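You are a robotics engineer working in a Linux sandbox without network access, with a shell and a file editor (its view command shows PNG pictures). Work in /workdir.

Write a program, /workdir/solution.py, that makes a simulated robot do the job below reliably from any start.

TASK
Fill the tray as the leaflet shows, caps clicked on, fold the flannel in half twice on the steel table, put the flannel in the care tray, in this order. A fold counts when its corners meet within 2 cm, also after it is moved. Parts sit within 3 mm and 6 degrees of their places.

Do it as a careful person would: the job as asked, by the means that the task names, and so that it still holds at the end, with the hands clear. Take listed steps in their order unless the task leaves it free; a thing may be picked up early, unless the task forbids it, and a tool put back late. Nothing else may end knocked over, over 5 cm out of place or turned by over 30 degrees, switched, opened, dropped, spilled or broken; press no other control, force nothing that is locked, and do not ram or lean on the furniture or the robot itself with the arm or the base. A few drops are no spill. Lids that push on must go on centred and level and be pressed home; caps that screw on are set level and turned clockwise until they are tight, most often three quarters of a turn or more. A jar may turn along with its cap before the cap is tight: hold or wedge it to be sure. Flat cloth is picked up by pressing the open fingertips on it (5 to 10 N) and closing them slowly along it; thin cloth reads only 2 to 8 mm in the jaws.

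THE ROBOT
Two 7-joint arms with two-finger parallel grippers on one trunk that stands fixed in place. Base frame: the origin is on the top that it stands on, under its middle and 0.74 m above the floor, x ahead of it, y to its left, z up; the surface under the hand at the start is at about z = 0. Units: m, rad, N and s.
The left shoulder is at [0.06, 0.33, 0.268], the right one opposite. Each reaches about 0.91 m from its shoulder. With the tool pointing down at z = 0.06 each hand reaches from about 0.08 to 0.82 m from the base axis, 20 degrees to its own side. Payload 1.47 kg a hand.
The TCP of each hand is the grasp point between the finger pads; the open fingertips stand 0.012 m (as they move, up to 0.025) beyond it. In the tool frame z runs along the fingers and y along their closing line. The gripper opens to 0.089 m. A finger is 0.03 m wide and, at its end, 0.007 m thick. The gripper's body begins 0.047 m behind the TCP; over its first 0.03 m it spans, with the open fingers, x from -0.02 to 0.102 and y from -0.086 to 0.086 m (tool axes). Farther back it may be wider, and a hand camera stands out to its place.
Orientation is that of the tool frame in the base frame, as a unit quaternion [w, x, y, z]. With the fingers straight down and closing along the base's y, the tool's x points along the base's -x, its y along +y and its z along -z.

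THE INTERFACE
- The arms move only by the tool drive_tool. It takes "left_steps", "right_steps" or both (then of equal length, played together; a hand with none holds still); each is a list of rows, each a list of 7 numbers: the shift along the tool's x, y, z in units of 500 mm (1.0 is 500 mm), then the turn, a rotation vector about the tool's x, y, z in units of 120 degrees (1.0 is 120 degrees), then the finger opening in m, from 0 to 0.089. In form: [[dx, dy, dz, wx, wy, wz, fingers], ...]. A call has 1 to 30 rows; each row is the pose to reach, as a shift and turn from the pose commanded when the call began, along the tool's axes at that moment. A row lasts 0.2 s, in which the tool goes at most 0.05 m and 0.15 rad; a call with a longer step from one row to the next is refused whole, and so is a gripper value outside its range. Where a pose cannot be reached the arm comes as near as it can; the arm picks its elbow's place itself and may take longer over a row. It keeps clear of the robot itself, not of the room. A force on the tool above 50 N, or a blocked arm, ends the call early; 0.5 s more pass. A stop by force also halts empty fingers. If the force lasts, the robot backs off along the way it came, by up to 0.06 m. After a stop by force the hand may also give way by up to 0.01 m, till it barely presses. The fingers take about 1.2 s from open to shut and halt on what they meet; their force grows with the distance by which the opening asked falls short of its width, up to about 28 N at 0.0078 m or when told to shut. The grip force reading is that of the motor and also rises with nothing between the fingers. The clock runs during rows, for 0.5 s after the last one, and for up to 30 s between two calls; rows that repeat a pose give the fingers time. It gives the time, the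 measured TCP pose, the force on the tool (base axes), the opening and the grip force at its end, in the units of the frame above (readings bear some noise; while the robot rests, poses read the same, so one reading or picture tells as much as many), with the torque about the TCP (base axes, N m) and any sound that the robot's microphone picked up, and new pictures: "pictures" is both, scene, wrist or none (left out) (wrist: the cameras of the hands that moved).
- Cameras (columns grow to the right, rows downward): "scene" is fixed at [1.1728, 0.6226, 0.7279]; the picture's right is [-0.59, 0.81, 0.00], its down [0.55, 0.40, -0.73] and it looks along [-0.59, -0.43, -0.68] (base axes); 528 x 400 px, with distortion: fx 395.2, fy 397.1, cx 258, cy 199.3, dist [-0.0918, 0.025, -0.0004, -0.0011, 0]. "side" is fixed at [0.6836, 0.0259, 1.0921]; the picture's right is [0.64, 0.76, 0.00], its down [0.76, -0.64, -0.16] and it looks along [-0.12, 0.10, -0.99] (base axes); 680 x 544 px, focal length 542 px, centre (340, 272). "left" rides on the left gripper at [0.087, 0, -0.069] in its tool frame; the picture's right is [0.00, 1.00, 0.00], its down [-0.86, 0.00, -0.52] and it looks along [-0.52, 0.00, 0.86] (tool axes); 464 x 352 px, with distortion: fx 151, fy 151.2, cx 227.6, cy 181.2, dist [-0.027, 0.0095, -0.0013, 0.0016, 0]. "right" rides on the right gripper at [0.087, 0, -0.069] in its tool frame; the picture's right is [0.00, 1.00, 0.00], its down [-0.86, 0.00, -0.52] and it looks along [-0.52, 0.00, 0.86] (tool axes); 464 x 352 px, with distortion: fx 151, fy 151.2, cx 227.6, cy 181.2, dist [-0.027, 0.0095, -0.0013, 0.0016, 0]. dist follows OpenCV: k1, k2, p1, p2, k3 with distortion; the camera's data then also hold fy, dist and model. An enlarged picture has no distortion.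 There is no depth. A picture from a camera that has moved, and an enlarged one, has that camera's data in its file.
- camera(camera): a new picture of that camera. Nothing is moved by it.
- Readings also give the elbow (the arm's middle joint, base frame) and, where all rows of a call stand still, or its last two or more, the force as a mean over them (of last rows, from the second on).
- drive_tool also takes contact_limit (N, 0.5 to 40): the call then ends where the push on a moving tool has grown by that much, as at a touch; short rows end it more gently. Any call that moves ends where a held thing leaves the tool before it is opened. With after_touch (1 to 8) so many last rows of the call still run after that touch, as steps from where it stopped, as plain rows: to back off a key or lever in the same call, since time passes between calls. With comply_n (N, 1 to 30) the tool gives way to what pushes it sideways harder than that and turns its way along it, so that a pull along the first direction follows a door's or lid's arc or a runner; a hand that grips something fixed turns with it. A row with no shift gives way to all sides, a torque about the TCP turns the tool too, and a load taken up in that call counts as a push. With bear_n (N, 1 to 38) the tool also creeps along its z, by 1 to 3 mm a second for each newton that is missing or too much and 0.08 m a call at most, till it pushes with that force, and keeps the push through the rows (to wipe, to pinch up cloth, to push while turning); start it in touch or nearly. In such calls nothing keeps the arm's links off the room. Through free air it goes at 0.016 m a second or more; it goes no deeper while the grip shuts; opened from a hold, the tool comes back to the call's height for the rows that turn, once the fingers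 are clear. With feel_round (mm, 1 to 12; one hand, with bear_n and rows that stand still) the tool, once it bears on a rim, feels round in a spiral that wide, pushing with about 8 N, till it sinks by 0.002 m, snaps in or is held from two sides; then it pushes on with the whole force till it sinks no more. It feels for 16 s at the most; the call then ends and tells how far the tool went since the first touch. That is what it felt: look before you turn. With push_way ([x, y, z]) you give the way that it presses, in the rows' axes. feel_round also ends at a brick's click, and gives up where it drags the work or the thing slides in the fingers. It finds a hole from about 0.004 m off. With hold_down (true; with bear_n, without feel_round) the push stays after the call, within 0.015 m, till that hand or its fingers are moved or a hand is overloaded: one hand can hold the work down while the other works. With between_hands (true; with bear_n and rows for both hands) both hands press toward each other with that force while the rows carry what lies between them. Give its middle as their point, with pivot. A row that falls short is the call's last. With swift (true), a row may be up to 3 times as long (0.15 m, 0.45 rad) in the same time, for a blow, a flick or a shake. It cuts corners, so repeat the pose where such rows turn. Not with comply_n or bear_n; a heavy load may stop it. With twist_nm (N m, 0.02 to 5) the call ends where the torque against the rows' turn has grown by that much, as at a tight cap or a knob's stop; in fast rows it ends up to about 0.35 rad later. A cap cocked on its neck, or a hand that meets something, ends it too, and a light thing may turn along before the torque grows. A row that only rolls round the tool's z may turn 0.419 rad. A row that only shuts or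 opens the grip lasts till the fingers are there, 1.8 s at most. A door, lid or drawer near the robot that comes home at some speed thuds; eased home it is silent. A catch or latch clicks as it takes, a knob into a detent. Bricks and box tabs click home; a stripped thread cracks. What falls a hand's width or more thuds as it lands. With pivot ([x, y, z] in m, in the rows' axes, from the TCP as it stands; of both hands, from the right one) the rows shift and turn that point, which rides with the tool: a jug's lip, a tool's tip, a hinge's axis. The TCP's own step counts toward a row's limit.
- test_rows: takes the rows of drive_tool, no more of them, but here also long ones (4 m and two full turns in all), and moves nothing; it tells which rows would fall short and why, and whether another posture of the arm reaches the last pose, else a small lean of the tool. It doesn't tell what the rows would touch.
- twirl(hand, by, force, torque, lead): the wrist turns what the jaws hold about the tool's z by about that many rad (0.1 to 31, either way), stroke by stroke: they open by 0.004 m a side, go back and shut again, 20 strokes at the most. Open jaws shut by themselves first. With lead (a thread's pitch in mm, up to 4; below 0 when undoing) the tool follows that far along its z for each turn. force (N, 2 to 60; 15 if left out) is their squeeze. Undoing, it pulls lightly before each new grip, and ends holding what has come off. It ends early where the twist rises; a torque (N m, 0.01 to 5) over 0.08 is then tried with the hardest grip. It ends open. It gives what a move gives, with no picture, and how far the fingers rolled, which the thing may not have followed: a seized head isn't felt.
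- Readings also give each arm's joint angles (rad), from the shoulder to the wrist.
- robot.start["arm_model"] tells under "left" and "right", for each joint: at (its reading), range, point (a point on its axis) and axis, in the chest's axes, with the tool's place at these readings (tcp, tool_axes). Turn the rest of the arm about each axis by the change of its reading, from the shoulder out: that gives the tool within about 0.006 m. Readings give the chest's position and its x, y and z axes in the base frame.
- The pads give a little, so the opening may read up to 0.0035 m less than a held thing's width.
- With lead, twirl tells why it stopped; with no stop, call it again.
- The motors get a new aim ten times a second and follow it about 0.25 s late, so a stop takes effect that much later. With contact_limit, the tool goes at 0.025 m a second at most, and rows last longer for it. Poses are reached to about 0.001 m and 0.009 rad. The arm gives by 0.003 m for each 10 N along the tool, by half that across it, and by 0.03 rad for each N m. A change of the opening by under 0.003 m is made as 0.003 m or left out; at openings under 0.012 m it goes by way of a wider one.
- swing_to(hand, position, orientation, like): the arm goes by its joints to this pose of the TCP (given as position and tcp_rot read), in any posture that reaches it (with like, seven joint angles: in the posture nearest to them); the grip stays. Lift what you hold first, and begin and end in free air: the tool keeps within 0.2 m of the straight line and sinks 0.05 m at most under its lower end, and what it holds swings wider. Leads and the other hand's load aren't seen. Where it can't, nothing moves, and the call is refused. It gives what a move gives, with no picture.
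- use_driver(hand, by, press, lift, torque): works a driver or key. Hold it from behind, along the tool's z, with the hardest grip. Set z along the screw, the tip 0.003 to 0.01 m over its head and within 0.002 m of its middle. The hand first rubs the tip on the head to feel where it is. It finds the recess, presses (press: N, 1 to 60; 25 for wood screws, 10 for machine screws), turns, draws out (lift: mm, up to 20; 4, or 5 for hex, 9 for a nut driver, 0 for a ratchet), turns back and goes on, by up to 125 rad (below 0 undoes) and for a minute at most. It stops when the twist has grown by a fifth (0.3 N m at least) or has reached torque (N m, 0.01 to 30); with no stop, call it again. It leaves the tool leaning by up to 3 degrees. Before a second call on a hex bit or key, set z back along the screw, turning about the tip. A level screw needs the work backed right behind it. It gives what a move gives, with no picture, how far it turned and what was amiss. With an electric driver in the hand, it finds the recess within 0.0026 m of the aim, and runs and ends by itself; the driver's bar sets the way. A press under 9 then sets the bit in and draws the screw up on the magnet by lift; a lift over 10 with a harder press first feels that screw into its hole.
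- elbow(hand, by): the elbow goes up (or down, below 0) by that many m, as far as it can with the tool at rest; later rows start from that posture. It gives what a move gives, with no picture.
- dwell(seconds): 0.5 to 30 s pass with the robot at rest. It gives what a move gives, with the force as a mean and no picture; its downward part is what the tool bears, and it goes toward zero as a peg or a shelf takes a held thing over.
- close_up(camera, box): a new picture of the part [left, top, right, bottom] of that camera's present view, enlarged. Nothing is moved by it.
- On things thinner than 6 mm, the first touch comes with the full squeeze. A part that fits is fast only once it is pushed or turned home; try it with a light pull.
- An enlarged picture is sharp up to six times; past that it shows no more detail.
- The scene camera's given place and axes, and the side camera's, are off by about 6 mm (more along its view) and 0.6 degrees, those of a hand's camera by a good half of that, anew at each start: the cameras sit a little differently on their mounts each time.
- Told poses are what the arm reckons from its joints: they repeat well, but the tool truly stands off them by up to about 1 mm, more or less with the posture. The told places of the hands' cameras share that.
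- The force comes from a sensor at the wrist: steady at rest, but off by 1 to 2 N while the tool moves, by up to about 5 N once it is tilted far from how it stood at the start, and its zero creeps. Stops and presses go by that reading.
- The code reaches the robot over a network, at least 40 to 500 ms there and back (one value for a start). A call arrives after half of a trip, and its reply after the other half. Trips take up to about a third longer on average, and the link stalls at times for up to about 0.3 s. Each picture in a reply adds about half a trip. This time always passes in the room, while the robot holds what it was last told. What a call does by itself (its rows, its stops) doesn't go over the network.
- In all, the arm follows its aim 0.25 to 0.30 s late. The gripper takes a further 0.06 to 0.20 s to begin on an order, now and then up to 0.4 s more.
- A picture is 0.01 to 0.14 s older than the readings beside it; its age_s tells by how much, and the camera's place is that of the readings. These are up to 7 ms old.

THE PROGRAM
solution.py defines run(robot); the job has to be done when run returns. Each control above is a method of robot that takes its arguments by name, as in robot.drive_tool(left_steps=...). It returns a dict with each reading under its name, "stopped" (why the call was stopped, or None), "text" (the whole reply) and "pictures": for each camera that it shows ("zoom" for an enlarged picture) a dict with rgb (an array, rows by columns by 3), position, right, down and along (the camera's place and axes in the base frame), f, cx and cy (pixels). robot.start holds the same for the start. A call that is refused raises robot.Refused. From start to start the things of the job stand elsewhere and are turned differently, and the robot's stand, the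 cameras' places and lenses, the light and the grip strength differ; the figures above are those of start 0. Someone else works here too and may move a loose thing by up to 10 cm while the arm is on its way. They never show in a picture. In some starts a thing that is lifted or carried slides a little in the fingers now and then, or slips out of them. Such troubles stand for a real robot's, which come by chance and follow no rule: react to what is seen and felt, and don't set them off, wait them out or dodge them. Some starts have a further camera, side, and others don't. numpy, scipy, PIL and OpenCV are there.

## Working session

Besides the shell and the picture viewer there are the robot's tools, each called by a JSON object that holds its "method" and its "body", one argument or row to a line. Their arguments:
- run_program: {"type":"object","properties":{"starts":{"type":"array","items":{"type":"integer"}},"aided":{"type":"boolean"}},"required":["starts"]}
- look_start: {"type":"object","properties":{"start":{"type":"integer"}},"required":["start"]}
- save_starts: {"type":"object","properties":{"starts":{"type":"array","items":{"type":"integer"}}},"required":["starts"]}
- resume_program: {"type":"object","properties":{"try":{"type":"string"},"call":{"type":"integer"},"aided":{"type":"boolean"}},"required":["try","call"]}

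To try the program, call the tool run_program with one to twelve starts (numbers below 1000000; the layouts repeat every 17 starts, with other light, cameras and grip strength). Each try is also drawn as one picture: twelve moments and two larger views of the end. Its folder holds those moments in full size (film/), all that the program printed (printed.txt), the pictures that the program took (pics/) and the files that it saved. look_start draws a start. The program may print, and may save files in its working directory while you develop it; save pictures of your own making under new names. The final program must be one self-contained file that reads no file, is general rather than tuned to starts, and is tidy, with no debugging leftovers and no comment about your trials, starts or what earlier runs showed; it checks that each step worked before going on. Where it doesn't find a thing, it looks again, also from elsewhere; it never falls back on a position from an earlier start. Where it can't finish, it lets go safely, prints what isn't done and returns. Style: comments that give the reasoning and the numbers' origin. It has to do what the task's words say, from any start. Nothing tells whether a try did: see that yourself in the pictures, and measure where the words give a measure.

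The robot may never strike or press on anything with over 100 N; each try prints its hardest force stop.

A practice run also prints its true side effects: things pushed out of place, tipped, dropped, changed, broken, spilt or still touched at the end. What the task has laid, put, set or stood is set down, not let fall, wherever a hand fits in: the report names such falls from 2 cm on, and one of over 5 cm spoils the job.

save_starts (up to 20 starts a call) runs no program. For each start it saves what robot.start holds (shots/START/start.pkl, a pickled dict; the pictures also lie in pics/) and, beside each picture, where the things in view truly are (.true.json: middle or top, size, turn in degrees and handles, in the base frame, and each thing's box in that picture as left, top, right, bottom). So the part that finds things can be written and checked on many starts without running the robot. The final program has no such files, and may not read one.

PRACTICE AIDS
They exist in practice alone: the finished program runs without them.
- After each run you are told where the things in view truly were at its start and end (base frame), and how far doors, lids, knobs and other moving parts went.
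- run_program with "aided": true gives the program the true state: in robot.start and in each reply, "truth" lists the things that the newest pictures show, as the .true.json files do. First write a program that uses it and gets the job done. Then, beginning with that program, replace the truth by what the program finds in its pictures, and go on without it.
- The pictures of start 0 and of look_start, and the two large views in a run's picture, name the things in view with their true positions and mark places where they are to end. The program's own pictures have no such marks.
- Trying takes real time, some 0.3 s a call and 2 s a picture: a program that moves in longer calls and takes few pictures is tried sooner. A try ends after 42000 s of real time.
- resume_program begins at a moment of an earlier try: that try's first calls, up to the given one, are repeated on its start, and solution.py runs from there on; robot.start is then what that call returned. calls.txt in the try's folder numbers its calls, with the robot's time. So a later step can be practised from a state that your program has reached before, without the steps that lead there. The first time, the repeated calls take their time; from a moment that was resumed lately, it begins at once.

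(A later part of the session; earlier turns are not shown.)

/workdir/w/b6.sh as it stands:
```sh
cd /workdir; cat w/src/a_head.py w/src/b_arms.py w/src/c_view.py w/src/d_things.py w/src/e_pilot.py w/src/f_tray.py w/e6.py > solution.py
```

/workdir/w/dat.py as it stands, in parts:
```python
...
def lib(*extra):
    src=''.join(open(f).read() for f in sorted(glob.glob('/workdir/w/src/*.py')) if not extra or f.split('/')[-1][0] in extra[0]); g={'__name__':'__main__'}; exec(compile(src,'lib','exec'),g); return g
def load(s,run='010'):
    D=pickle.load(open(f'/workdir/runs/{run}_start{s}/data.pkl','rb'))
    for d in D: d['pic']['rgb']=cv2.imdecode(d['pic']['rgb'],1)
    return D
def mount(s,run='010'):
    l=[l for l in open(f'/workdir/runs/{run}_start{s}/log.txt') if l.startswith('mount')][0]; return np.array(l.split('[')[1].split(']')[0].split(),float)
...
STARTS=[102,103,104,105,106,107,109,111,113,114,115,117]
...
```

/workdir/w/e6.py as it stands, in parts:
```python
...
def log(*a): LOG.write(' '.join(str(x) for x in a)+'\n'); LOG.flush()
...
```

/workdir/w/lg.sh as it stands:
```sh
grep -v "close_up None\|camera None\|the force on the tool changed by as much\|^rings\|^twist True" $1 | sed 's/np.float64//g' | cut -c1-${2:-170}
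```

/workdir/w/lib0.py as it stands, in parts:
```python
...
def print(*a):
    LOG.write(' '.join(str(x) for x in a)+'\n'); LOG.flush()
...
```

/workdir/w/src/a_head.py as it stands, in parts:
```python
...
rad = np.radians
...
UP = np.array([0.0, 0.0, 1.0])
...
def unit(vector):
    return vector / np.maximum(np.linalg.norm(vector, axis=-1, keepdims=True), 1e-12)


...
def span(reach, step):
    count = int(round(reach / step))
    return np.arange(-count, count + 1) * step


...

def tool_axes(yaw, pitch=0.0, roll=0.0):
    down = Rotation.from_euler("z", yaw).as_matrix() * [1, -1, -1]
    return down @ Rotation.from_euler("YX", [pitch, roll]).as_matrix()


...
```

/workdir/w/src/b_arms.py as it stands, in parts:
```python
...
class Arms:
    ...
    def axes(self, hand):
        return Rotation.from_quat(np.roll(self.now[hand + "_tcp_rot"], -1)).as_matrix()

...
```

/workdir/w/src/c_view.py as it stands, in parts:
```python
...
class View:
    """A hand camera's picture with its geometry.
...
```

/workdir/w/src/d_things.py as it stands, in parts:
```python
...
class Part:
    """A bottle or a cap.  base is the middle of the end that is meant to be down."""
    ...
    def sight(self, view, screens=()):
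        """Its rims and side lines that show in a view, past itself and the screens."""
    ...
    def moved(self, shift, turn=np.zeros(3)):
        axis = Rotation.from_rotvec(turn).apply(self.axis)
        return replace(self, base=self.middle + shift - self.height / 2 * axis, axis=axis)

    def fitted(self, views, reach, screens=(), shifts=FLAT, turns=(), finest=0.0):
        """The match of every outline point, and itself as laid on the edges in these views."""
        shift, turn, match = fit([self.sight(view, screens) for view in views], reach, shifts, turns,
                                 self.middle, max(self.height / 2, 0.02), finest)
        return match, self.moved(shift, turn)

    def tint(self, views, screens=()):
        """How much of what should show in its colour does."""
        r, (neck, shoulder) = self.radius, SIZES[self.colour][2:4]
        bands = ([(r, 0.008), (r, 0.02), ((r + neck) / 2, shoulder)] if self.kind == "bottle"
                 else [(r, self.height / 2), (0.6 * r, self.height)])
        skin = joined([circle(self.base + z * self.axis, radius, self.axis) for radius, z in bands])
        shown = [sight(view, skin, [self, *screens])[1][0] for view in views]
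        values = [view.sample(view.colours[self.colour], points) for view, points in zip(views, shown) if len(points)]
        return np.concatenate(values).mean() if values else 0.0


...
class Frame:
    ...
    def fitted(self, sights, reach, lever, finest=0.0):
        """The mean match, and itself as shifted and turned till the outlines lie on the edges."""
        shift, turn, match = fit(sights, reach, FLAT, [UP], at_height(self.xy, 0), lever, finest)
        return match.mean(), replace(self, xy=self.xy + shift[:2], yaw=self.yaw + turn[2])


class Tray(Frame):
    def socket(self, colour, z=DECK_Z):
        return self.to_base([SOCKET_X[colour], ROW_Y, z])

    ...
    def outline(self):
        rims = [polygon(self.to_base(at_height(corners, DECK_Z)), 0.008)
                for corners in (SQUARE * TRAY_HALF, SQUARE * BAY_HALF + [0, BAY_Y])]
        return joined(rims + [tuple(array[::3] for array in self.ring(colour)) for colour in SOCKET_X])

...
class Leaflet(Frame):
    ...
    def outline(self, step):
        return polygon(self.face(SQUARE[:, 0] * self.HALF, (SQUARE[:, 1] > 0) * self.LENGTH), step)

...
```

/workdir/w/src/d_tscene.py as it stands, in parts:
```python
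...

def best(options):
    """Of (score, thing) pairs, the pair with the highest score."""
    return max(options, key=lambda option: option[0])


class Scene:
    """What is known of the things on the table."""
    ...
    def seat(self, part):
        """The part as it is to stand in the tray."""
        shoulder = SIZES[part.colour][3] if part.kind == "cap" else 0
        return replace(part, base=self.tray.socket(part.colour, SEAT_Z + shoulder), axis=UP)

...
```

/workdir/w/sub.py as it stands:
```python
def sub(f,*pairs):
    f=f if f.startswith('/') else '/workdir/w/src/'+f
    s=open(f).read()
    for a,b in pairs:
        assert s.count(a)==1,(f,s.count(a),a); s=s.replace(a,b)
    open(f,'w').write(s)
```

View /workdir/w/m1.png

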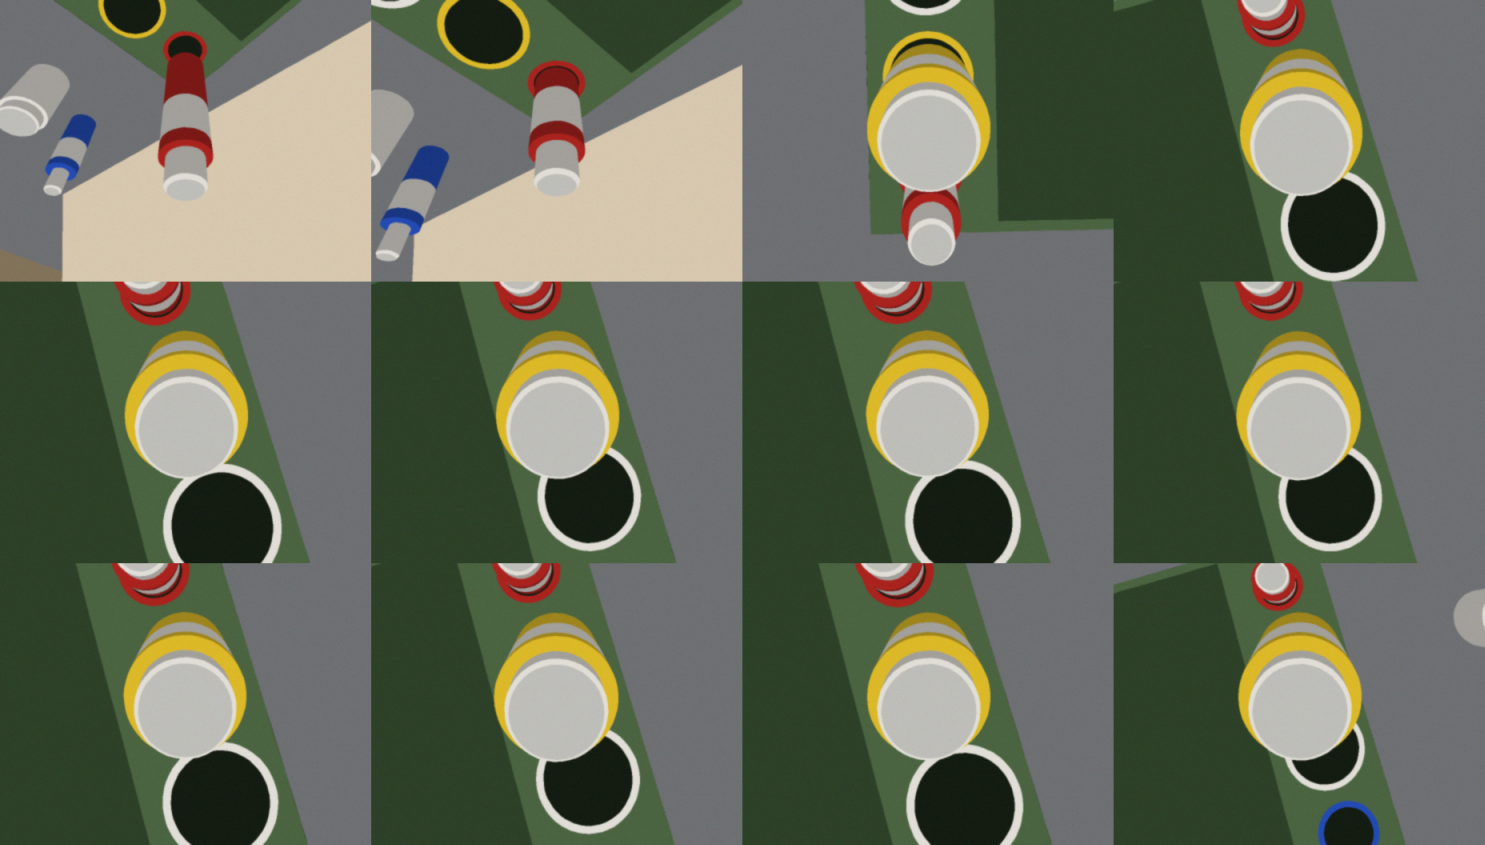

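```bash
cd /workdir/w; cat t3.py; python3 - <<'E'
from dat import *
D=load(104); print([d['tag'] for d in D][:60]); d=[d for d in D if d['tag'].startswith('over')][0]; print({k:(v if k!='pic' and k!='truth' else type(v)) for k,v in d.items()}); print([t for t in d['truth']][:3] if isinstance(d['truth'],list) else list(d['truth'].values())[:4])
E
```

```text
import sys,time,collections; sys.path.insert(0,'/workdir/w')
from dat import *
g=lib('abcd'); globals().update({k:v for k,v in g.items() if k!='__name__'})
rng=np.random.default_rng(0); S=collections.defaultdict(list)
def tp(d,n): p=Part(*KEY[n]); return replace(p,base=np.array(d['truth'][n]['centre'])-p.height/2*UP)
for s in STARTS:
    D=load(s); m=mount(s)-[0,0,.001,0,0,0]
    for d in D:
        if d['tag'] not in('hover','low','lifted','over'): continue
        v=View(d['pic'],(*d['tool'],d['w']),m); n=d['part']; T=tp(d,n); R=d['tool'][1]; fw=unit(R[:,0]*[1,1,0]); E=np.array([fw,np.cross(UP,fw),UP]); t0=time.time()
        if d['truth'][n]['tilt']>3: continue
        if d['tag'] in('hover','low'):
            oth=[tp(d,o) for o in KEY if o!=n and d['truth'][o]['tilt']<10]
            p=T.moved(np.r_[rng.uniform(-.008,.008,2),0]); q,p=p.fitted([v],.014,oth); q,p=p.fitted([v],.002,oth)
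        else:
            p=T.moved(R[:,[0,2]]@rng.uniform(-.003,.003,2)); q,p=p.fitted([v],.006,(),R.T[[0,2]]); q,p=p.fitted([v],.002,(),R.T,R.T[[1]]); oth=()
        S[d["tag"],T.kind,"white" if T.colour=="white" else "col"].append([*(1000*E@(p.base-T.base)),np.degrees(p.axis@fw),q.mean(),p.tint([v],oth),time.time()-t0,s])
        if d['tag']=='over' and T.kind=='cap':
            H=tp(d,NAME[T.colour,'bottle']); oth=[tp(d,o) for o in KEY if o not in(n,NAME[T.colour,'bottle']) and d['truth'][o]['tilt']<10]+[p]
            tr=d['truth']['care tray']; oth.append(Tray(np.array(tr['centre'][:2]),rad(tr['yaw'])))
            h=H.moved(np.r_[rng.uniform(-.003,.003,2),0]); q,h=h.fitted([v],.007,oth); q,h=h.fitted([v],.002,oth)
            S["host","bottle","white" if T.colour=="white" else "col"].append([*(1000*E@(h.base-H.base)),0,q.mean(),h.tint([v],oth),0,s])
for k in sorted(S):
    A=np.array(S[k]); print('%-22s'%' '.join(k),'mean',A[:,:4].mean(0),'sd',A[:,:4].std(0),'max %.1f'%np.abs(A[:,:2]).max(),'q %.2f %.2f tint %.2f t %.2f'%(A[:,4].min(),A[:,4].mean(),A[:,5].min(),A[:,6].mean()))
['whole', 'tile', 'tile', 'whole', 'tile', 'tile', 'whole', 'tile', 'tile', 'calib', 'calib', 'calib', 'calib', 'calib', 'calib', 'hover', 'low', 'lifted', 'over', 'in', 'after', 'hover', 'low', 'lifted', 'over', 'in', 'after', 'hover', 'low', 'lifted', 'over', 'in', 'after', 'hover', 'low', 'lifted', 'over', 'in', 'after', 'hover', 'low', 'lifted', 'over', 'in', 'after', 'hover', 'low', 'lifted', 'over', 'in', 'after', 'hover', 'low', 'lifted', 'over', 'in', 'after', 'hover', 'low', 'lifted']
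{'tag': 'over', 'pic': <class 'dict'>, 'tool': (array([0.45, 0.38, 0.11]), array([[-0.85, -0.52,  0.  ],
       [-0.52,  0.85, -0.  ],
       [-0.  , -0.  , -1.  ]])), 'truth': <class 'dict'>, 'w': 0.022, 'q': array([-0.67, -0.09,  0.55,  2.49,  0.07,  0.73, -2.77]), 'part': 'swab tube', 'hb': array([-0.  ,  0.  ,  0.06])}
[{'name': 'antiseptic spray bottle', 'centre': [0.715, 0.514, 0.042], 'size': [0.03, 0.03, 0.084], 'yaw': 46.0, 'tilt': 0, 'foot_top_z': [0.0, 0.084]}, {'name': 'mouth drops bottle', 'centre': [0.543, 0.5, 0.036], 'size': [0.026, 0.026, 0.072], 'yaw': 46.0, 'tilt': 0, 'foot_top_z': [0.0, 0.072]}, {'name': 'wound gel jar', 'centre': [0.57, 0.446, 0.026], 'size': [0.038, 0.038, 0.052], 'yaw': 104.0, 'tilt': 0, 'foot_top_z': [0.0, 0.052]}, {'name': 'wound powder shaker', 'centre': [0.834, 0.405, 0.033], 'size': [0.034, 0.034, 0.066], 'yaw': 36.0, 'tilt': 0, 'foot_top_z': [0.0, 0.066]}]
```

```bash
cd /workdir/w; cat > t6.py <<'E'
from dat import *
import collections
g=lib('abcd'); globals().update({k:v for k,v in g.items() if k!='__name__'})
rng=np.random.default_rng(0); S=collections.defaultdict(list)
def tp(d,n): p=Part(*KEY[n]); return replace(p,base=np.array(d['truth'][n]['centre'])-p.height/2*UP)
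for s in STARTS:
    D=load(s); m=mount(s)-[0,0,.001,0,0,0]
    for d in D:
        if d['tag'] not in('over','in'): continue
        v=View(d['pic'],(*d['tool'],d['w']),m); n=d['part']; T=tp(d,n); R=d['tool'][1]; fw=unit(R[:,0]*[1,1,0]); E=np.array([fw,np.cross(UP,fw),UP])
        if np.linalg.norm(T.middle-d['tool'][0])>.06: continue
        tr=d['truth']['care tray']; oth=[Tray(np.array(tr['centre'][:2]),rad(tr['yaw']))]
        p0=T.moved(R[:,[0,2]]@rng.uniform(-.003,.003,2)); row=[]
        for turns in ((),R.T[1:2]):
            q,p=p0.fitted([v],.012,oth,R.T[::2],turns); q,p=p.fitted([v],.002,oth,R.T,turns); row+=[1000*fw@(p.base-T.base),1000*(p.base-T.base)[2],np.degrees(p.axis@fw),q.mean()]
        S[d['tag'],T.kind].append(row)
        if abs(row[6])>3 or d['truth'][n]['tilt']>1 or abs(row[0])>2.5 or abs(row[1])>3: print(s,d['tag'],n,'true tilt',d['truth'][n]['tilt'],np.array(row))
for k in sorted(S): A=np.array(S[k]); print(k,len(A),A.mean(0),A.std(0),A[:,3].min(),(A[:,7]/A[:,3]).max())
E
python3 t6.py
```

```text
102 over mouth drops bottle true tilt 0 [ -0.08   0.57   0.     0.4    0.02 -20.05  15.23   0.21]
102 over wound gel jar true tilt 0 [ -1.23  -0.18   0.     0.38  -2.09 -17.42  23.4    0.37]
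102 in wound gel jar true tilt 0 [-7.04 -6.8   0.    0.3  -6.66 -1.72  6.6   0.36]
102 over orange cap true tilt 0 [-0.38 -0.25  0.    0.43 -9.26  1.31 41.84  0.33]
102 in orange cap true tilt 0 [ 8.64  4.05  0.    0.32 -1.35  2.05 39.51  0.27]
102 over blue cap true tilt 0 [  0.34   0.17   0.     0.46   3.22   1.8  -34.53   0.22]
102 in blue cap true tilt 0 [ 1.    0.05  0.    0.36 -1.41  5.61 43.98  0.27]
102 in white cap true tilt 1 [ 1.51  0.96  0.    0.31 -2.77 -2.32  4.03  0.33]
102 over red cap true tilt 0 [ 0.73 -0.79  0.    0.47 -0.69  6.76 25.64  0.29]
102 in red cap true tilt 3 [ 2.66  2.33  0.    0.46  3.95 10.48 21.48  0.3 ]
103 over swab tube true tilt 0 [ -0.98   0.21   0.     0.46   9.35  -8.37 -19.22   0.29]
103 in swab tube true tilt 0 [ -1.56   0.18   0.     0.47  -4.38 -12.32  -9.01   0.29]
103 over wound gel jar true tilt 0 [ -0.48  -0.44   0.     0.34  -4.07 -11.67  26.98   0.31]
103 in wound gel jar true tilt 0 [-4.03 -3.28  0.    0.31 -5.02 -2.2   2.34  0.37]
103 over mouth drops bottle true tilt 1 [-0.65  0.53  0.    0.37 -4.91 -8.52 -3.68  0.27]
103 over antiseptic spray bottle true tilt 0 [-0.85 -0.21  0.    0.42  7.34 -0.44 -7.23  0.32]
103 over red cap true tilt 1 [ 0.31 -0.8   0.    0.44 -0.54  5.5  37.18  0.29]
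103 in red cap true tilt 0 [ 8.8   7.09  0.    0.35  0.58 11.08 37.32  0.3 ]
103 over yellow cap true tilt 1 [ 0.01  0.07  0.    0.41 -7.09  1.79 40.85  0.35]
103 in yellow cap true tilt 1 [ 9.03  6.11  0.    0.25  0.76 -1.62 30.63  0.34]
103 in white cap true tilt 2 [-1.61 -3.1   0.    0.28 -3.18 -2.4   4.29  0.33]
103 over blue cap true tilt 0 [-0.43 -0.91  0.    0.42 -6.65 -0.07 38.33  0.29]
103 in blue cap true tilt 1 [ 9.06  7.7   0.    0.34  0.84 10.74 31.83  0.28]
104 over swab tube true tilt 0 [ -0.48   0.37   0.     0.36  11.28  -5.53 -18.24   0.27]
104 in swab tube true tilt 0 [-0.5   0.25  0.    0.34  1.98 -6.25 -9.66  0.28]
104 over wound powder shaker true tilt 0 [ -0.83  -0.32   0.     0.49 -11.12  -0.94  10.2    0.41]
104 in wound powder shaker true tilt 0 [-0.67  0.2   0.    0.51 -7.48 -0.62  6.82  0.47]
104 over wound gel jar true tilt 8 [ 9.17  8.56  0.    0.25 -3.6   4.37 30.32  0.28]
104 in wound gel jar true tilt 7 [  2.32   3.08   0.     0.27 -14.21  -2.9   31.6    0.31]
104 in mouth drops bottle true tilt 0 [ -1.49   0.43   0.     0.38  -0.54  -9.31 -11.46   0.23]
104 over antiseptic spray bottle true tilt 0 [-1.92 -0.07  0.    0.38 -4.06 -5.61 -3.15  0.28]
104 over red cap true tilt 0 [-0.94 -0.25  0.    0.47 -8.65  2.16 44.88  0.34]
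104 in red cap true tilt 2 [  5.96   4.77   0.     0.36  -0.38 -22.69   1.16   0.44]
104 over yellow cap true tilt 0 [ -0.99  -0.39   0.     0.46 -14.93 -13.24  34.6    0.28]
104 in yellow cap true tilt 1 [-0.19 -0.24  0.    0.39 11.78  9.5  -5.19  0.31]
104 in white cap true tilt 1 [-0.54  0.37  0.    0.38 -5.13 -3.01  4.11  0.36]
104 over blue cap true tilt 0 [ -1.1   -0.44   0.     0.5  -10.16   1.77  44.55   0.32]
104 over orange cap true tilt 0 [ -0.9   -0.23   0.     0.46   4.48   5.19 -23.79   0.23]
105 in antiseptic spray bottle true tilt 0 [ -0.52  -0.7    0.     0.5  -16.48   7.57  15.08   0.4 ]
105 over wound gel jar true tilt 1 [ 9.94 -8.99  0.    0.28 -1.93 -7.57 20.47  0.31]
105 in wound gel jar true tilt 0 [-1.23 -1.04  0.    0.36 -6.85 12.18 21.75  0.32]
105 over orange cap true tilt 0 [ -0.59  -0.83   0.     0.4    4.11   0.5  -18.13   0.25]
105 in orange cap true tilt 1 [ 0.17  0.12  0.    0.4  -1.17  3.84 33.96  0.42]
105 over blue cap true tilt 1 [-0.55 -1.66  0.    0.43 -6.54  2.35 42.09  0.31]
105 in blue cap true tilt 1 [ -0.24  -0.72   0.     0.41  -6.96  11.31 -17.53   0.23]
105 in white cap true tilt 1 [ 0.04  0.24  0.    0.36 -3.49 -3.21  4.92  0.37]
105 over yellow cap true tilt 0 [  0.37  -0.13   0.     0.48 -18.   -12.95  43.63   0.27]
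105 in yellow cap true tilt 15 [  1.36 -13.4    0.     0.37  -2.59  -6.82  40.47   0.34]
105 over red cap true tilt 1 [-0.36 -1.57  0.    0.51 -5.84  4.46 45.43  0.34]
105 in red cap true tilt 2 [ 7.43  6.62  0.    0.35 -5.16  1.85 44.8   0.3 ]
106 over wound gel jar true tilt 0 [  0.06   0.53   0.     0.37   4.89 -14.75  16.43   0.26]
106 in wound gel jar true tilt 0 [-0.61 -0.06  0.    0.33 -8.74 -4.22  3.92  0.3 ]
106 over wound powder shaker true tilt 1 [ -0.42   0.49   0.     0.38 -21.94   0.79  18.85   0.24]
106 in wound powder shaker true tilt 0 [  0.25   0.12   0.     0.35   4.87 -12.2  -15.12   0.22]
106 over orange cap true tilt 1 [ 0.28 -0.31  0.    0.44 -6.23 -4.23 10.59  0.39]
106 in orange cap true tilt 1 [-0.21  0.13  0.    0.38 -7.04 -4.6  10.42  0.38]
106 over blue cap true tilt 0 [ 0.02 -0.    0.    0.4  -3.66  6.85 40.35  0.27]
106 in blue cap true tilt 0 [  7.89   5.94   0.     0.32  -3.17 -18.52  36.98   0.29]
106 over white cap true tilt 1 [-0.59  0.12  0.    0.44 -5.16 -3.58  4.03  0.4 ]
106 over yellow cap true tilt 0 [ -0.89  -0.48   0.     0.5  -15.81 -17.41  31.61   0.25]
106 in yellow cap true tilt 0 [-1.16 -0.24  0.    0.45 -5.72 -3.59  4.11  0.35]
107 in swab tube true tilt 0 [-0.91 -0.36  0.    0.4  -0.97 -6.99 -4.24  0.34]
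107 over wound gel jar true tilt 0 [ -1.06   0.1    0.     0.4  -16.48 -11.72  32.85   0.18]
107 in wound gel jar true tilt 0 [ -2.93  -2.47   0.     0.37 -10.05  -2.73   8.58   0.4 ]
107 over mouth drops bottle true tilt 0 [ -1.18  -0.17   0.     0.43   5.97  -7.85 -17.05   0.28]
107 over antiseptic spray bottle true tilt 0 [ -1.22  -0.47   0.     0.41  -6.47 -13.88  -6.89   0.29]
107 over red cap true tilt 0 [ -0.55  -1.58   0.     0.5  -10.95  -2.54  45.6    0.34]
107 in red cap true tilt 2 [  7.22   5.89   0.     0.37  -4.49   5.02 -22.89   0.29]
107 over yellow cap true tilt 0 [ -0.5   -0.39   0.     0.46 -18.48 -14.71  40.79   0.18]
107 in yellow cap true tilt 1 [ 3.03  1.73  0.    0.36 -8.94 -7.02  8.38  0.3 ]
107 over white cap true tilt 1 [-0.33 -0.64  0.    0.43 -4.14 -3.58  3.31  0.4 ]
107 in white cap true tilt 1 [ 0.79 -0.37  0.    0.38 -3.2  -3.48  3.49  0.37]
107 over blue cap true tilt 1 [-1.24 -1.51  0.    0.52 -8.75 -1.91 39.9   0.36]
107 in blue cap true tilt 2 [ -0.1   -0.73   0.     0.46 -21.02  -0.98  -6.25   0.36]
107 in orange cap true tilt 1 [  8.13   6.2    0.     0.35 -12.    -7.48   7.32   0.34]
109 over antiseptic spray bottle true tilt 0 [ -0.19   0.33   0.     0.39 -21.02   2.51  15.16   0.26]
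109 in antiseptic spray bottle true tilt 0 [ -0.15   0.24   0.     0.39  -8.67 -10.58  19.79   0.28]
109 over wound gel jar true tilt 0 [ -0.71   0.05   0.     0.39   3.64 -16.51  14.04   0.26]
109 in wound gel jar true tilt 0 [ -1.21   0.11   0.     0.32 -10.62  -4.62   4.13   0.21]
109 in wound powder shaker true tilt 0 [-0.3   0.84  0.    0.35  0.28 -6.62 -7.47  0.23]
109 in swab tube true tilt 0 [ -0.98   0.29   0.     0.35  -3.61 -13.75 -13.26   0.19]
109 over orange cap true tilt 0 [-0.51 -0.79  0.    0.41  1.72  8.11 20.23  0.31]
109 in orange cap true tilt 0 [  4.33   4.37   0.     0.3    1.68 -16.92  21.4    0.32]
109 over blue cap true tilt 0 [ -0.19  -0.13   0.     0.44 -13.23   6.62  -9.71   0.24]
109 in blue cap true tilt 1 [  5.41   5.7    0.     0.31   2.81 -16.27  22.06   0.36]
109 in white cap true tilt 1 [-0.21  0.52  0.    0.32 -4.28 -2.62  3.22  0.3 ]
109 over yellow cap true tilt 1 [ -0.46  -0.12   0.     0.45 -14.95 -13.77  34.32   0.32]
109 in yellow cap true tilt 1 [ 7.19  5.95  0.    0.3  -2.18 -2.77 31.68  0.39]
109 over red cap true tilt 0 [-0.45  0.34  0.    0.47  1.83  9.82 22.06  0.34]
109 in red cap true tilt 2 [ 3.71  4.72  0.    0.34  2.47  9.91 21.57  0.3 ]
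111 over antiseptic spray bottle true tilt 1 [ -0.57   0.64   0.     0.4   11.72  -2.03 -13.26   0.29]
111 in antiseptic spray bottle true tilt 1 [ -0.55   0.55   0.     0.39 -15.69   3.9    9.25   0.27]
111 in wound gel jar true tilt 0 [ -1.28  -0.1    0.     0.36 -18.66   3.64  37.62   0.31]
111 over orange cap true tilt 1 [-0.6  -0.21  0.    0.41 -2.95  1.71 33.52  0.43]
111 in orange cap true tilt 3 [ 9.1   5.51  0.    0.32 -4.25  3.17 44.03  0.28]
111 in blue cap true tilt 1 [10.36  7.53  0.    0.33 12.14  7.73 -9.36  0.27]
111 over yellow cap true tilt 0 [ -0.47   0.12   0.     0.48 -16.7  -15.59  34.89   0.32]
111 in yellow cap true tilt 1 [ 1.53  1.63  0.    0.39 -8.01 -8.81 36.56  0.32]
111 in red cap true tilt 3 [-0.04  0.95  0.    0.31 -5.51  0.8  42.97  0.29]
113 in wound gel jar true tilt 0 [-1.41 -0.19  0.    0.34 -9.71 -2.63  6.73  0.31]
113 in swab tube true tilt 0 [ -0.78  -0.01   0.     0.34   1.69  -9.11 -12.8    0.27]
113 over orange cap true tilt 0 [-0.58 -1.4   0.    0.43 -2.06  3.3  19.65  0.3 ]
113 in orange cap true tilt 2 [ 7.57  6.37  0.    0.34  7.51  5.32 -5.63  0.35]
113 over blue cap true tilt 0 [-0.58 -0.73  0.    0.45 -6.51 -2.85 12.96  0.49]
113 in blue cap true tilt 0 [ 0.5   0.96  0.    0.41 -6.37 -3.2  12.78  0.49]
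113 in white cap true tilt 0 [ 0.04  0.35  0.    0.4  -4.63 -2.93  3.4   0.38]
113 over red cap true tilt 0 [-0.83 -0.34  0.    0.49  1.    7.54 20.74  0.33]
113 in red cap true tilt 2 [ 4.27  4.98  0.    0.4   3.   13.01 29.48  0.28]
114 over antiseptic spray bottle true tilt 1 [-0.08  0.79  0.    0.36 -3.49 -7.53 -4.26  0.3 ]
114 in antiseptic spray bottle true tilt 0 [-6.76 -5.54  0.    0.26 -1.96 -7.55 -5.53  0.31]
114 over mouth drops bottle true tilt 0 [  0.24  -0.27   0.     0.48   2.3  -10.55  13.02   0.31]
114 over wound gel jar true tilt 0 [ -0.34  -1.     0.     0.41  -3.51 -15.21  26.86   0.41]
114 in wound gel jar true tilt 0 [-0.16 -0.39  0.    0.42 -5.84 -3.87  3.23  0.41]
114 over swab tube true tilt 0 [  0.46   0.11   0.     0.48  16.93  12.54 -13.63   0.26]
114 over orange cap true tilt 0 [ 0.68 -0.78  0.    0.42 -6.23  4.54 42.81  0.32]
114 in orange cap true tilt 0 [ 8.08  5.55  0.    0.34 -4.07  3.66 42.75  0.3 ]
114 over blue cap true tilt 0 [  0.77  -0.03   0.     0.41   5.05 -19.53  21.48   0.33]
114 in blue cap true tilt 1 [ 6.02  5.37  0.    0.37  9.79 16.44 20.57  0.3 ]
114 over white cap true tilt 0 [ 0.32 -0.66  0.    0.49 -3.37 -5.87 22.56  0.38]
114 in white cap true tilt 0 [  2.03  -8.9    0.     0.19  -0.92 -11.19  43.05   0.31]
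114 in yellow cap true tilt 2 [-0.24 -0.76  0.    0.5  -4.68 -2.19 43.86  0.32]
114 over red cap true tilt 0 [ 0.57 -0.33  0.    0.45 -6.74  1.25 43.16  0.31]
114 in red cap true tilt 2 [ 3.37  1.37  0.    0.36  0.65  0.81 36.69  0.29]
115 over wound gel jar true tilt 0 [ -1.11  -0.08   0.     0.37   2.46 -12.79  16.83   0.26]
115 in wound gel jar true tilt 0 [ -2.02  -0.31   0.     0.3   -8.81 -10.65  22.13   0.25]
115 over red cap true tilt 0 [-0.26 -0.42  0.    0.42 -2.76  1.07 34.03  0.38]
115 in red cap true tilt 3 [ 5.57  4.68  0.    0.3  -1.    5.67 28.09  0.28]
115 over yellow cap true tilt 0 [-1.28 -0.45  0.    0.39  1.35  4.24 23.3   0.34]
115 in yellow cap true tilt 1 [ 8.45  6.42  0.    0.28 -1.33 -3.63 31.01  0.36]
115 over white cap true tilt 0 [ -1.24  -0.53   0.     0.38 -13.75  -8.85  39.12   0.24]
115 in white cap true tilt 1 [-0.34  0.5   0.    0.32 -4.25 -2.59  3.4   0.32]
115 over blue cap true tilt 0 [-0.73 -1.12  0.    0.5   1.05  6.76 16.85  0.43]
115 in blue cap true tilt 1 [  2.67 -18.32   0.     0.38   0.9  -19.66  20.99   0.4 ]
115 over orange cap true tilt 1 [ -0.25  -0.48   0.     0.37 -10.13   2.52  43.98   0.3 ]
115 in orange cap true tilt 0 [  7.31   5.67   0.     0.3    1.37 -20.46   8.39   0.48]
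117 over antiseptic spray bottle true tilt 0 [ -0.7    0.56   0.     0.41  13.74  -2.63 -15.49   0.27]
117 in mouth drops bottle true tilt 0 [-3.59 -1.68  0.    0.32 -2.36 -9.13 -9.01  0.26]
117 over wound gel jar true tilt 0 [ -1.65   0.14   0.     0.39  -2.76 -12.95  27.11   0.35]
117 in wound gel jar true tilt 0 [-4.23 -2.99  0.    0.36 -7.52 -3.69  3.3   0.39]
117 in swab tube true tilt 0 [-3.33 -1.09  0.    0.35  0.29 -5.11 -7.52  0.31]
117 over orange cap true tilt 0 [-1.25 -1.    0.    0.43 -2.42  1.74 26.6   0.26]
117 in orange cap true tilt 1 [ 5.15  5.78  0.    0.31  0.78  6.51 17.96  0.28]
117 over blue cap true tilt 0 [-1.01 -0.89  0.    0.42 -4.38 -0.14 35.1   0.45]
117 in blue cap true tilt 1 [ -3.39 -11.61   0.     0.27   3.57   3.65  33.38   0.48]
117 in white cap true tilt 0 [-0.36  0.56  0.    0.34 -4.61 -2.43  3.13  0.35]
117 over yellow cap true tilt 0 [ -0.6    0.15   0.     0.5  -13.36  -7.79  39.51   0.27]
117 in yellow cap true tilt 1 [-0.23  0.18  0.    0.44 -7.56  1.76 41.65  0.33]
117 over red cap true tilt 0 [-0.12  0.16  0.    0.49 -7.67 -3.9  36.29  0.36]
117 in red cap true tilt 5 [-0.72 -0.33  0.    0.38 -5.92  0.52 46.95  0.33]
('in', 'bottle') 57 [-1.2  -0.27  0.    0.38 -3.24 -2.41  1.38  0.35] [1.53 1.44 0.   0.05 4.98 4.81 9.72 0.07] 0.2622268497943878 1.1902027108817517
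('in', 'cap') 56 [ 3.11  1.54  0.    0.36 -2.01 -1.05 18.66  0.34] [ 3.72  5.03  0.    0.06  5.35  8.51 18.4   0.06] 0.19452442228794098 1.7938340499032126
('over', 'bottle') 57 [-0.4   0.18  0.    0.4  -0.68 -3.33  3.11  0.35] [ 1.97  1.69  0.    0.04  6.53  6.33 11.98  0.07] 0.254688560962677 1.1173645091996434
('over', 'cap') 56 [-0.34 -0.42  0.    0.44 -5.28 -1.07 21.46  0.34] [ 0.67  0.57  0.    0.04  6.09  6.66 20.15  0.08] 0.3458370566368103 1.1399009680268493
```

```bash
cd /workdir; sed -n '/def place/,$p' w/e6.py | cut -c1-260 | head -60; bash w/lg.sh runs/010_start105/log.txt 150 | tail -32
```

```text
host [4.2787 0.2275 8.    ]
sink z 3.9 xy [-0.9 -0.3] F [0.3, 0.2, -0.3] []
    drive_tool None {'the left tool went since the first touch': [0.0027, 0.0015, -0.0026]}
feel z 0.4 xy [2.8 1.5] F [-2.9, 1.4, 8.3] []
push z 0.6 xy [2.3 1.1] F [-0.1, 0.6, 0.9] []
push z 0.9 xy [2.2 0.9] F [0.3, 0.7, 0.6] []
push z 0.9 xy [2.2 0.9] F [0.5, 0.7, 0.6] []
push z 1.0 xy [2.1 0.8] F [0.3, 0.5, 0.3] []
in slide mm [-0.1  0.5 -2. ] 15 w 0.0333
touch z 20.7 xy [ 2.3 -0.5] F [0.3, 0.5, 0.3] []
tip z 0.09390000000000001 cap top 0.09100000000000001
    drive_tool None {'heard': 'snap'}
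press z 12.3 xy [ 5.5 -1.2] F [-4.2, -0.2, 17.0] ['heard: snap']
true [ 4.3  2.2 -2. ] 0
== red cap t 406 yaw -29 pitch 0 room 0.02 open 0.046 j3 0.229
grip 0.0241 27.6
lifted slide mm [ 0.5 -0.1 -0.5] 0 w 0.0241
over slide mm [-0.9  0.2 -0.4] 1 w 0.0241
host [5.6357 0.3269 8.    ]
sink z 5.7 xy [ 3.1 -0.6] F [0.0, 0.3, -0.5] []
    drive_tool None {'the left tool went since the first touch': [-0.0003, 0.0004, -0.0008]}
feel z -5.0 xy [ 4.1 -0. ] F [0.1, 0.2, 7.1] []
push z -6.1 xy [6.  0.4] F [0.1, 0.8, -0.7] ['heard: snap']
push z -6.6 xy [6.1 1. ] F [0.2, 1.2, 0.3] []
push z -6.8 xy [6.2 1.1] F [0.3, 1.2, 0.5] []
push z -6.9 xy [6.2 1.1] F [0.3, 1.2, 0.6] []
in slide mm [-0.9  0.1 -2.9] 2 w 0.0241
touch z 11.4 xy [6.1 0.1] F [0.1, 0.3, 0.4] []
tip z 0.09559999999999999 cap top 0.096
press z 11.0 xy [11.1 -0.4] F [-5.1, 0.5, 24.5] []
true [ 5.6 -0.7 -4. ] 0
end [('orange bottle', [3.4, 3.8, 12.0]), ('blue bottle', [3.6, 0.2, 12.0]), ('white bottle', [3.2, -3.5, 12.0]), ('yellow bottle', [4.4, -7.2, 12.0])
```

```bash
cd /workdir; grep -n "sink\|feel\|push" w/e6.py | cut -c1-330; python3 - <<'E'
import glob,re
for f in sorted(glob.glob('/workdir/runs/010_start*/log.txt')):
    out=[];cur=None
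    for l in open(f):
        l=l.replace('np.float64','')
        if l.startswith('== '): cur=l.split()[1][0]+l.split()[2][0]; out.append(cur+':')
        elif l.startswith('sink'): out[-1]+=l.split()[2]
        elif l.startswith('feel'): out[-1]+='>'+l.split()[2]
        elif l.startswith('in slide'): out[-1]+='('+l.split(']')[1].split()[0]+'°)'
    print(f[-11:-8],' '.join(out))
E
```

```text
105:        P,R=eyes.tool('left'); log(tag,'z',round(1000*(P+R@hb-T)[2],1),'xy',(1000*(P+R@hb-T)[:2]).round(1),'F',arms.now['left_force'],[l for l in r['text'].split('\n') if any(w in l for w in('hear','sound','click','thud','felt','feel'))]); return (P+R@hb-T)[2]
107:        z=st('sink',F.sink(.04,6))
109:            R=arms.axes('left'); z=st('feel',arms.call('drive_tool',left_steps=[[0,0,0,0,0,0,arms.opening['left']]]*5,bear_n=10,feel_round=4,push_way=(-UP@R).tolist())); z=st('sink',F.sink(.035,8))
112:        z=st('sink',F.sink(.03,4))
114:            R=arms.axes('left'); z=st('feel',arms.call('drive_tool',left_steps=[[0,0,0,0,0,0,arms.opening['left']]]*5,bear_n=10,feel_round=4,push_way=(-UP@R).tolist()))
115:        for f in (8,8,8,8): st('push',F.sink(.012,f))
119:        arms.to('left',z=p.top[2]+.04); arms.to('left',p.top,K,K,0,0,.0); arms.fingers(['left'],0); st('touch',F.sink(.025,3)); log('tip z',arms.position('left')[2]-.0245,'cap top',p.top[2]); st('press',F.sink(.02,38))
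102 ob:-22.7(0°) bb:-22.0(0°) wb:-1.7>-22.2-22.2(0°) yb: rb:-22.2(0°) oc:-9.7(0°) bc:-6.2(0°) wc:1.3>0.3(1°) yc: rc:-2.8>-4.3(3°)
103 rb:-1.6>-22.3-22.3(0°) yb:-22.5(0°) wb:-22.0(0°) bb:-22.1(0°) ob:-22.0(0°) rc:-2.6>-3.3(0°) yc:-0.8>-1.7(1°) wc:2.1>-0.4(2°) bc:-6.7(1°) oc:
104 rb:-1.5>-22.0-22.2(0°) yb:-21.9(0°) wb:-0.0>-16.3-16.9(7°) bb:-22.2(0°) ob:0.1>-22.1-22.2(0°) rc:-2.9>-4.2(2°) yc:-1.1>-1.5(1°) wc:2.4>0.8(1°) bc:-1.0>-1.7(1°) oc:6.2>2.7(1°)
105 ob:-22.1(0°) bb:-21.9(0°) wb:-1.4>-23.0-23.1(0°) yb:-22.2(0°) rb:-0.4>-22.6-22.6(1°) oc:6.0>3.5(1°) bc:7.2>6.8(1°) wc:0.9>0.2(1°) yc:3.9>0.4(15°) rc:5.7>-5.0(2°)
106 ob:-22.2(0°) bb:-22.2(0°) wb:-22.0(0°) yb:-22.3(0°) rb: oc:-8.4(1°) bc:-7.1(0°) wc:1.3>0.5(1°) yc:-0.4>-1.4(0°) rc:
107 rb:-1.7>-22.3-22.4(0°) yb:-22.2(0°) wb:-21.9(0°) bb:-21.9(0°) ob:-21.8(0°) rc:-2.5>-3.4(2°) yc:-1.0>-1.9(1°) wc:1.2>0.1(1°) bc:6.6>-7.4(2°) oc:6.7>-9.8(1°)
109 ob:-21.7(0°) bb:-21.8(0°) wb:-22.0(0°) yb:-22.2(0°) rb:-22.0(0°) oc:-8.8(0°) bc:-6.7(1°) wc:1.1>0.8(1°) yc:3.2>-4.7(1°) rc:-2.5>-3.5(2°)
111 ob:-22.2(1°) bb:-22.2(0°) wb:-22.3(0°) yb:-22.0(0°) rb:-22.1(1°) oc:-9.3(3°) bc:-6.4(1°) wc:1.2>0.8(1°) yc:5.7>-1.6(1°) rc:7.1>-3.0(3°)
113 ob:-22.2(0°) bb:-1.6>-22.8-22.7(0°) wb:-22.1(0°) yb: rb:-22.1(0°) oc:-8.9(2°) bc:6.4>-8.1(0°) wc:5.1>-1.8(0°) yc: rc:7.1>-3.0(2°)
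114 ob:-22.2(0°) bb:-21.9(0°) wb:-22.2(0°) yb:-22.3(0°) rb:-1.3>-22.0-22.0(1°) oc:-9.2(0°) bc:-6.7(1°) wc:1.2>0.0(0°) yc:5.9>-2.7(2°) rc:4.2>-10.6(2°)
115 rb:-22.2(0°) yb:-22.1(0°) wb:-22.0(0°) bb:-22.0(0°) ob:-22.1(0°) rc:-2.7>-4.0(3°) yc:2.7>0.4(1°) wc:1.6>-0.6(1°) bc:-6.8(1°) oc:-0.5>-9.3(0°)
117 ob:-22.0(0°) bb:-22.0(0°) wb:-21.9(0°) yb:-22.2(0°) rb:-22.0(0°) oc:-8.4(1°) bc:-6.3(1°) wc:1.2>0.3(0°) yc:5.6>-3.4(1°) rc:2.7>-10.8(5°)
```

```bash
cd /workdir/w; python3 - <<'E'
from sub import sub
sub('d_things.py',('''    def tint(self''','''    def slid(self, view, screens, axes):
        """The mean match, and itself as it is seen to have slid and tipped between pads with these axes."""
        options = []
        for tilt in span(rad(24), rad(4)):
            match, guess = self.moved(0, tilt * axes[:, 1]).fitted([view], 0.008, screens, axes.T[::2])
            # One view tells tilt and depth poorly, so a big change has to match clearly better.
            options.append((match.mean() * (1 - abs(tilt) - np.linalg.norm(guess.middle - self.middle) / 0.05), guess))
        match, guess = best(options)[1].fitted([view], 0.001, screens, axes.T)
        return match.mean(), guess

    def tint(self'''))
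b='''def best(options):
    """Of (score, thing) pairs, the pair with the highest score."""
    return max(options, key=lambda option: option[0])


'''
sub('d_tscene.py',(b,'')); sub('a_head.py',('def tool_axes(',b+'def tool_axes('))
E
cat > t6.py <<'E'
from dat import *
import collections,time
g=lib('abcd'); globals().update({k:v for k,v in g.items() if k!='__name__'})
rng=np.random.default_rng(0); S=collections.defaultdict(list)
def tp(d,n): p=Part(*KEY[n]); return replace(p,base=np.array(d['truth'][n]['centre'])-p.height/2*UP)
for s in STARTS:
    D=load(s); m=mount(s)-[0,0,.001,0,0,0]
    for d in D:
        if d['tag'] not in('over',): continue
        v=View(d['pic'],(*d['tool'],d['w']),m); n=d['part']; T=tp(d,n); R=d['tool'][1]; fw=unit(R[:,0]*[1,1,0])
        if np.linalg.norm(T.middle-d['tool'][0])>.06: continue
        tr=d['truth']['care tray']; tr=Tray(np.array(tr['centre'][:2]),rad(tr['yaw']))
        for tilt in (0,10):
            t0=time.time(); p0=T.moved(R[:,[0,2]]@rng.uniform(-.003,.003,2),rad(tilt)*rng.choice([-1,1])*R[:,1]); q,p=p0.slid(v,[tr],R)
            row=[1000*fw@(p.base-T.base),1000*(p.base-T.base)[2],np.degrees(p.axis@fw),q,time.time()-t0]; S[tilt,T.kind].append(row)
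            if abs(row[0])>3 and tilt==0: print(s,n,d['truth'][n]['tilt'],np.array(row))
        oth=[tp(d,o) for o in KEY if d['truth'][o]['tilt']<10]; t1=Tray(tr.xy+rng.uniform(-.008,.008,2),tr.yaw+rng.uniform(-.04,.04)); t0=time.time()
        q,t2=t1.fitted([sight(v,t1.outline(),oth)],.012,.15); e=(t2.socket(T.colour)-tr.socket(T.colour))*1000
        S['tray',T.kind].append([e@fw,np.linalg.norm(e),np.degrees(t2.yaw-tr.yaw),q,time.time()-t0])
for k in S: A=np.array(S[k]); print(k,len(A),'mean',A.mean(0),'sd',A.std(0)[:3],'p90',np.percentile(abs(A),90,axis=0)[:3],'max',abs(A).max(0)[:3],'qmin',A[:,3].min().round(2))
E
python3 t6.py
```

```text
104 wound gel jar 8 [7.51 6.99 0.   0.25 0.19]
107 mouth drops bottle 0 [-4.27 -6.54  0.    0.27  0.18]
107 orange cap 1 [ 3.49  1.73 -4.    0.39  0.1 ]
(0, 'bottle') 57 mean [-0.64  0.24  0.    0.39  0.18] sd [1.34 1.39 0.  ] p90 [1.67 0.88 0.  ] max [7.51 6.99 0.  ] qmin 0.25
(10, 'bottle') 57 mean [-1.21 -0.12  1.    0.34  0.16] sd [4.59 2.73 6.48] p90 [9.78 3.85 9.95] max [17.37 11.95 17.71] qmin 0.24
('tray', 'bottle') 57 mean [0.14 1.25 0.49 0.39 0.03] sd [1.   0.55 1.76] p90 [1.45 1.95 2.53] max [3.13 3.17 6.87] qmin 0.2
(0, 'cap') 56 mean [-0.26 -0.37 -0.07  0.44  0.09] sd [0.85 0.66 0.53] p90 [1.22 1.34 0.  ] max [3.49 2.1  4.  ] qmin 0.35
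(10, 'cap') 56 mean [-0.12 -0.14 -0.43  0.4   0.08] sd [1.78 1.34 5.72] p90 [2.26 1.7  9.95] max [7.16 6.74 9.95] qmin 0.31
('tray', 'cap') 56 mean [-1.09  2.54 -0.12  0.26  0.03] sd [2.78 2.55 1.95] p90 [4.82 5.   3.55] max [10.52 14.1   5.46] qmin 0.14
```

```bash
cd /workdir/w; cat > t6.py <<'E'
from dat import *
import collections,time
g=lib('abcd'); globals().update({k:v for k,v in g.items() if k!='__name__'})
rng=np.random.default_rng(0); S=collections.defaultdict(list)
def tp(d,n): p=Part(*KEY[n]); return replace(p,base=np.array(d['truth'][n]['centre'])-p.height/2*UP)
for s in STARTS:
    D=load(s); m=mount(s)-[0,0,.001,0,0,0]
    for d in D:
        if d['tag'] not in('over','after'): continue
        v=View(d['pic'],(*d['tool'],d['w']),m); n=d['part']; T=tp(d,n); R=d['tool'][1]; fw=unit(R[:,0]*[1,1,0])
        tr=d['truth']['care tray']; tr=Tray(np.array(tr['centre'][:2]),rad(tr['yaw']))
        if d['tag']=='over' and np.linalg.norm(T.middle-d['tool'][0])>.06: continue
        for tilt in (0,8) if d['tag']=='over' and d['truth'][n]['tilt']<3 else ():
            p0=T.moved(R[:,[0,2]]@rng.uniform(-.002,.002,2),rad(tilt)*rng.choice([-1,1])*R[:,1]); O=[]
            for a in span(rad(16),rad(4)):
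                q,p=p0.moved(0,a*R[:,1]).fitted([v],.006,[tr],R.T[::2]); q,p=p.fitted([v],.001,[tr],R.T); O.append((q.mean(),a,p))
            for k in (0,.3,.6):
                q,a,p=max(O,key=lambda o:o[0]*(1-k*abs(o[1])-np.linalg.norm(o[2].middle-p0.middle)/.1)); S[T.kind,tilt,k].append([1000*fw@(p.base-T.base),1000*(p.base-T.base)[2],np.degrees(p.axis@fw),q])
        oth=[tp(d,o) for o in KEY if d['truth'][o]['tilt']<10]; t1=Tray(tr.xy+rng.uniform(-.003,.003,2),tr.yaw+rng.uniform(-.02,.02))
        sc=Scene(); sc.tray=tr; placed=[p for p in oth if np.linalg.norm(sc.seat(p).base-p.base)<.004]; sc.tray=t1; oth=[sc.seat(p) if p in placed else p for p in oth]; placed=[sc.seat(p) for p in placed]
        q,t2=t1.fitted([sight(v,t1.outline(),oth)]+[p.sight(v,[t1,*oth]) for p in placed],.007,.2); e=(t2.socket(T.colour)-tr.socket(T.colour))*1000
        S['tray',d['tag'],T.kind].append([e@fw,np.linalg.norm(e),np.degrees(t2.yaw-tr.yaw),q])
for k in sorted(S,key=str): A=np.array(S[k]); print(k,len(A),'mean',A.mean(0),'p75',np.percentile(abs(A),75,axis=0)[:3],'p90',np.percentile(abs(A),90,axis=0)[:3],'max',abs(A).max(0)[:3],'qmin',A[:,3].min().round(2))
E
python3 t6.py
```

```text
('bottle', 0, 0) 56 mean [-0.77  0.18  0.    0.4 ] p75 [1.15 0.55 0.  ] p90 [1.58 0.76 0.  ] max [2.06 1.02 0.  ] qmin 0.34
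('bottle', 0, 0.3) 56 mean [-0.77  0.18  0.    0.4 ] p75 [1.15 0.55 0.  ] p90 [1.58 0.76 0.  ] max [2.06 1.02 0.  ] qmin 0.34
('bottle', 0, 0.6) 56 mean [-0.77  0.18  0.    0.4 ] p75 [1.15 0.55 0.  ] p90 [1.58 0.76 0.  ] max [2.06 1.02 0.  ] qmin 0.34
('bottle', 8, 0) 56 mean [-0.55  0.27 -0.14  0.4 ] p75 [1.19 0.57 0.  ] p90 [1.57 0.83 0.  ] max [8.2  3.15 7.97] qmin 0.29
('bottle', 8, 0.3) 56 mean [-0.55  0.27 -0.14  0.4 ] p75 [1.19 0.57 0.  ] p90 [1.57 0.83 0.  ] max [8.2  3.15 7.97] qmin 0.29
('bottle', 8, 0.6) 56 mean [-0.43  0.3  -0.28  0.39] p75 [1.26 0.59 0.  ] p90 [1.61 0.86 0.  ] max [8.2  3.15 7.97] qmin 0.29
('cap', 0, 0) 56 mean [-0.47 -0.42  0.57  0.44] p75 [0.95 0.85 0.  ] p90 [1.22 1.52 0.  ] max [ 7.66  2.74 15.79] qmin 0.35
('cap', 0, 0.3) 56 mean [-0.32 -0.39  0.14  0.44] p75 [0.95 0.85 0.  ] p90 [1.22 1.46 0.  ] max [4.09 2.27 7.97] qmin 0.35
('cap', 0, 0.6) 56 mean [-0.29 -0.38  0.07  0.44] p75 [0.95 0.85 0.  ] p90 [1.22 1.46 0.  ] max [4.09 2.54 7.97] qmin 0.35
('cap', 8, 0) 56 mean [-0.24 -0.33  0.34  0.44] p75 [0.98 0.81 0.  ] p90 [1.28 1.28 0.  ] max [ 3.55  2.22 23.3 ] qmin 0.35
('cap', 8, 0.3) 56 mean [-0.21 -0.3  -0.07  0.44] p75 [0.94 0.79 0.  ] p90 [1.23 1.25 0.  ] max [3.28 2.27 4.  ] qmin 0.35
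('cap', 8, 0.6) 56 mean [-0.18 -0.3  -0.21  0.44] p75 [0.94 0.78 0.  ] p90 [1.23 1.25 0.  ] max [3.28 2.27 4.  ] qmin 0.35
('tray', 'after', 'bottle') 57 mean [-0.47  1.37  0.18  0.45] p75 [1.55 2.01 0.53] p90 [1.84 2.41 0.82] max [2.89 2.89 1.91] qmin 0.39
('tray', 'after', 'cap') 56 mean [-0.35  1.26  0.19  0.41] p75 [1.13 1.55 0.64] p90 [1.82 2.05 0.78] max [3.04 3.49 1.61] qmin 0.35
('tray', 'over', 'bottle') 57 mean [-0.18  1.3   0.24  0.39] p75 [1.02 1.7  0.8 ] p90 [1.89 2.2  1.28] max [3.44 3.55 2.03] qmin 0.17
('tray', 'over', 'cap') 56 mean [-0.87  1.54  0.03  0.39] p75 [1.4  2.11 1.03] p90 [2.54 2.82 1.45] max [3.68 3.9  2.49] qmin 0.27
```

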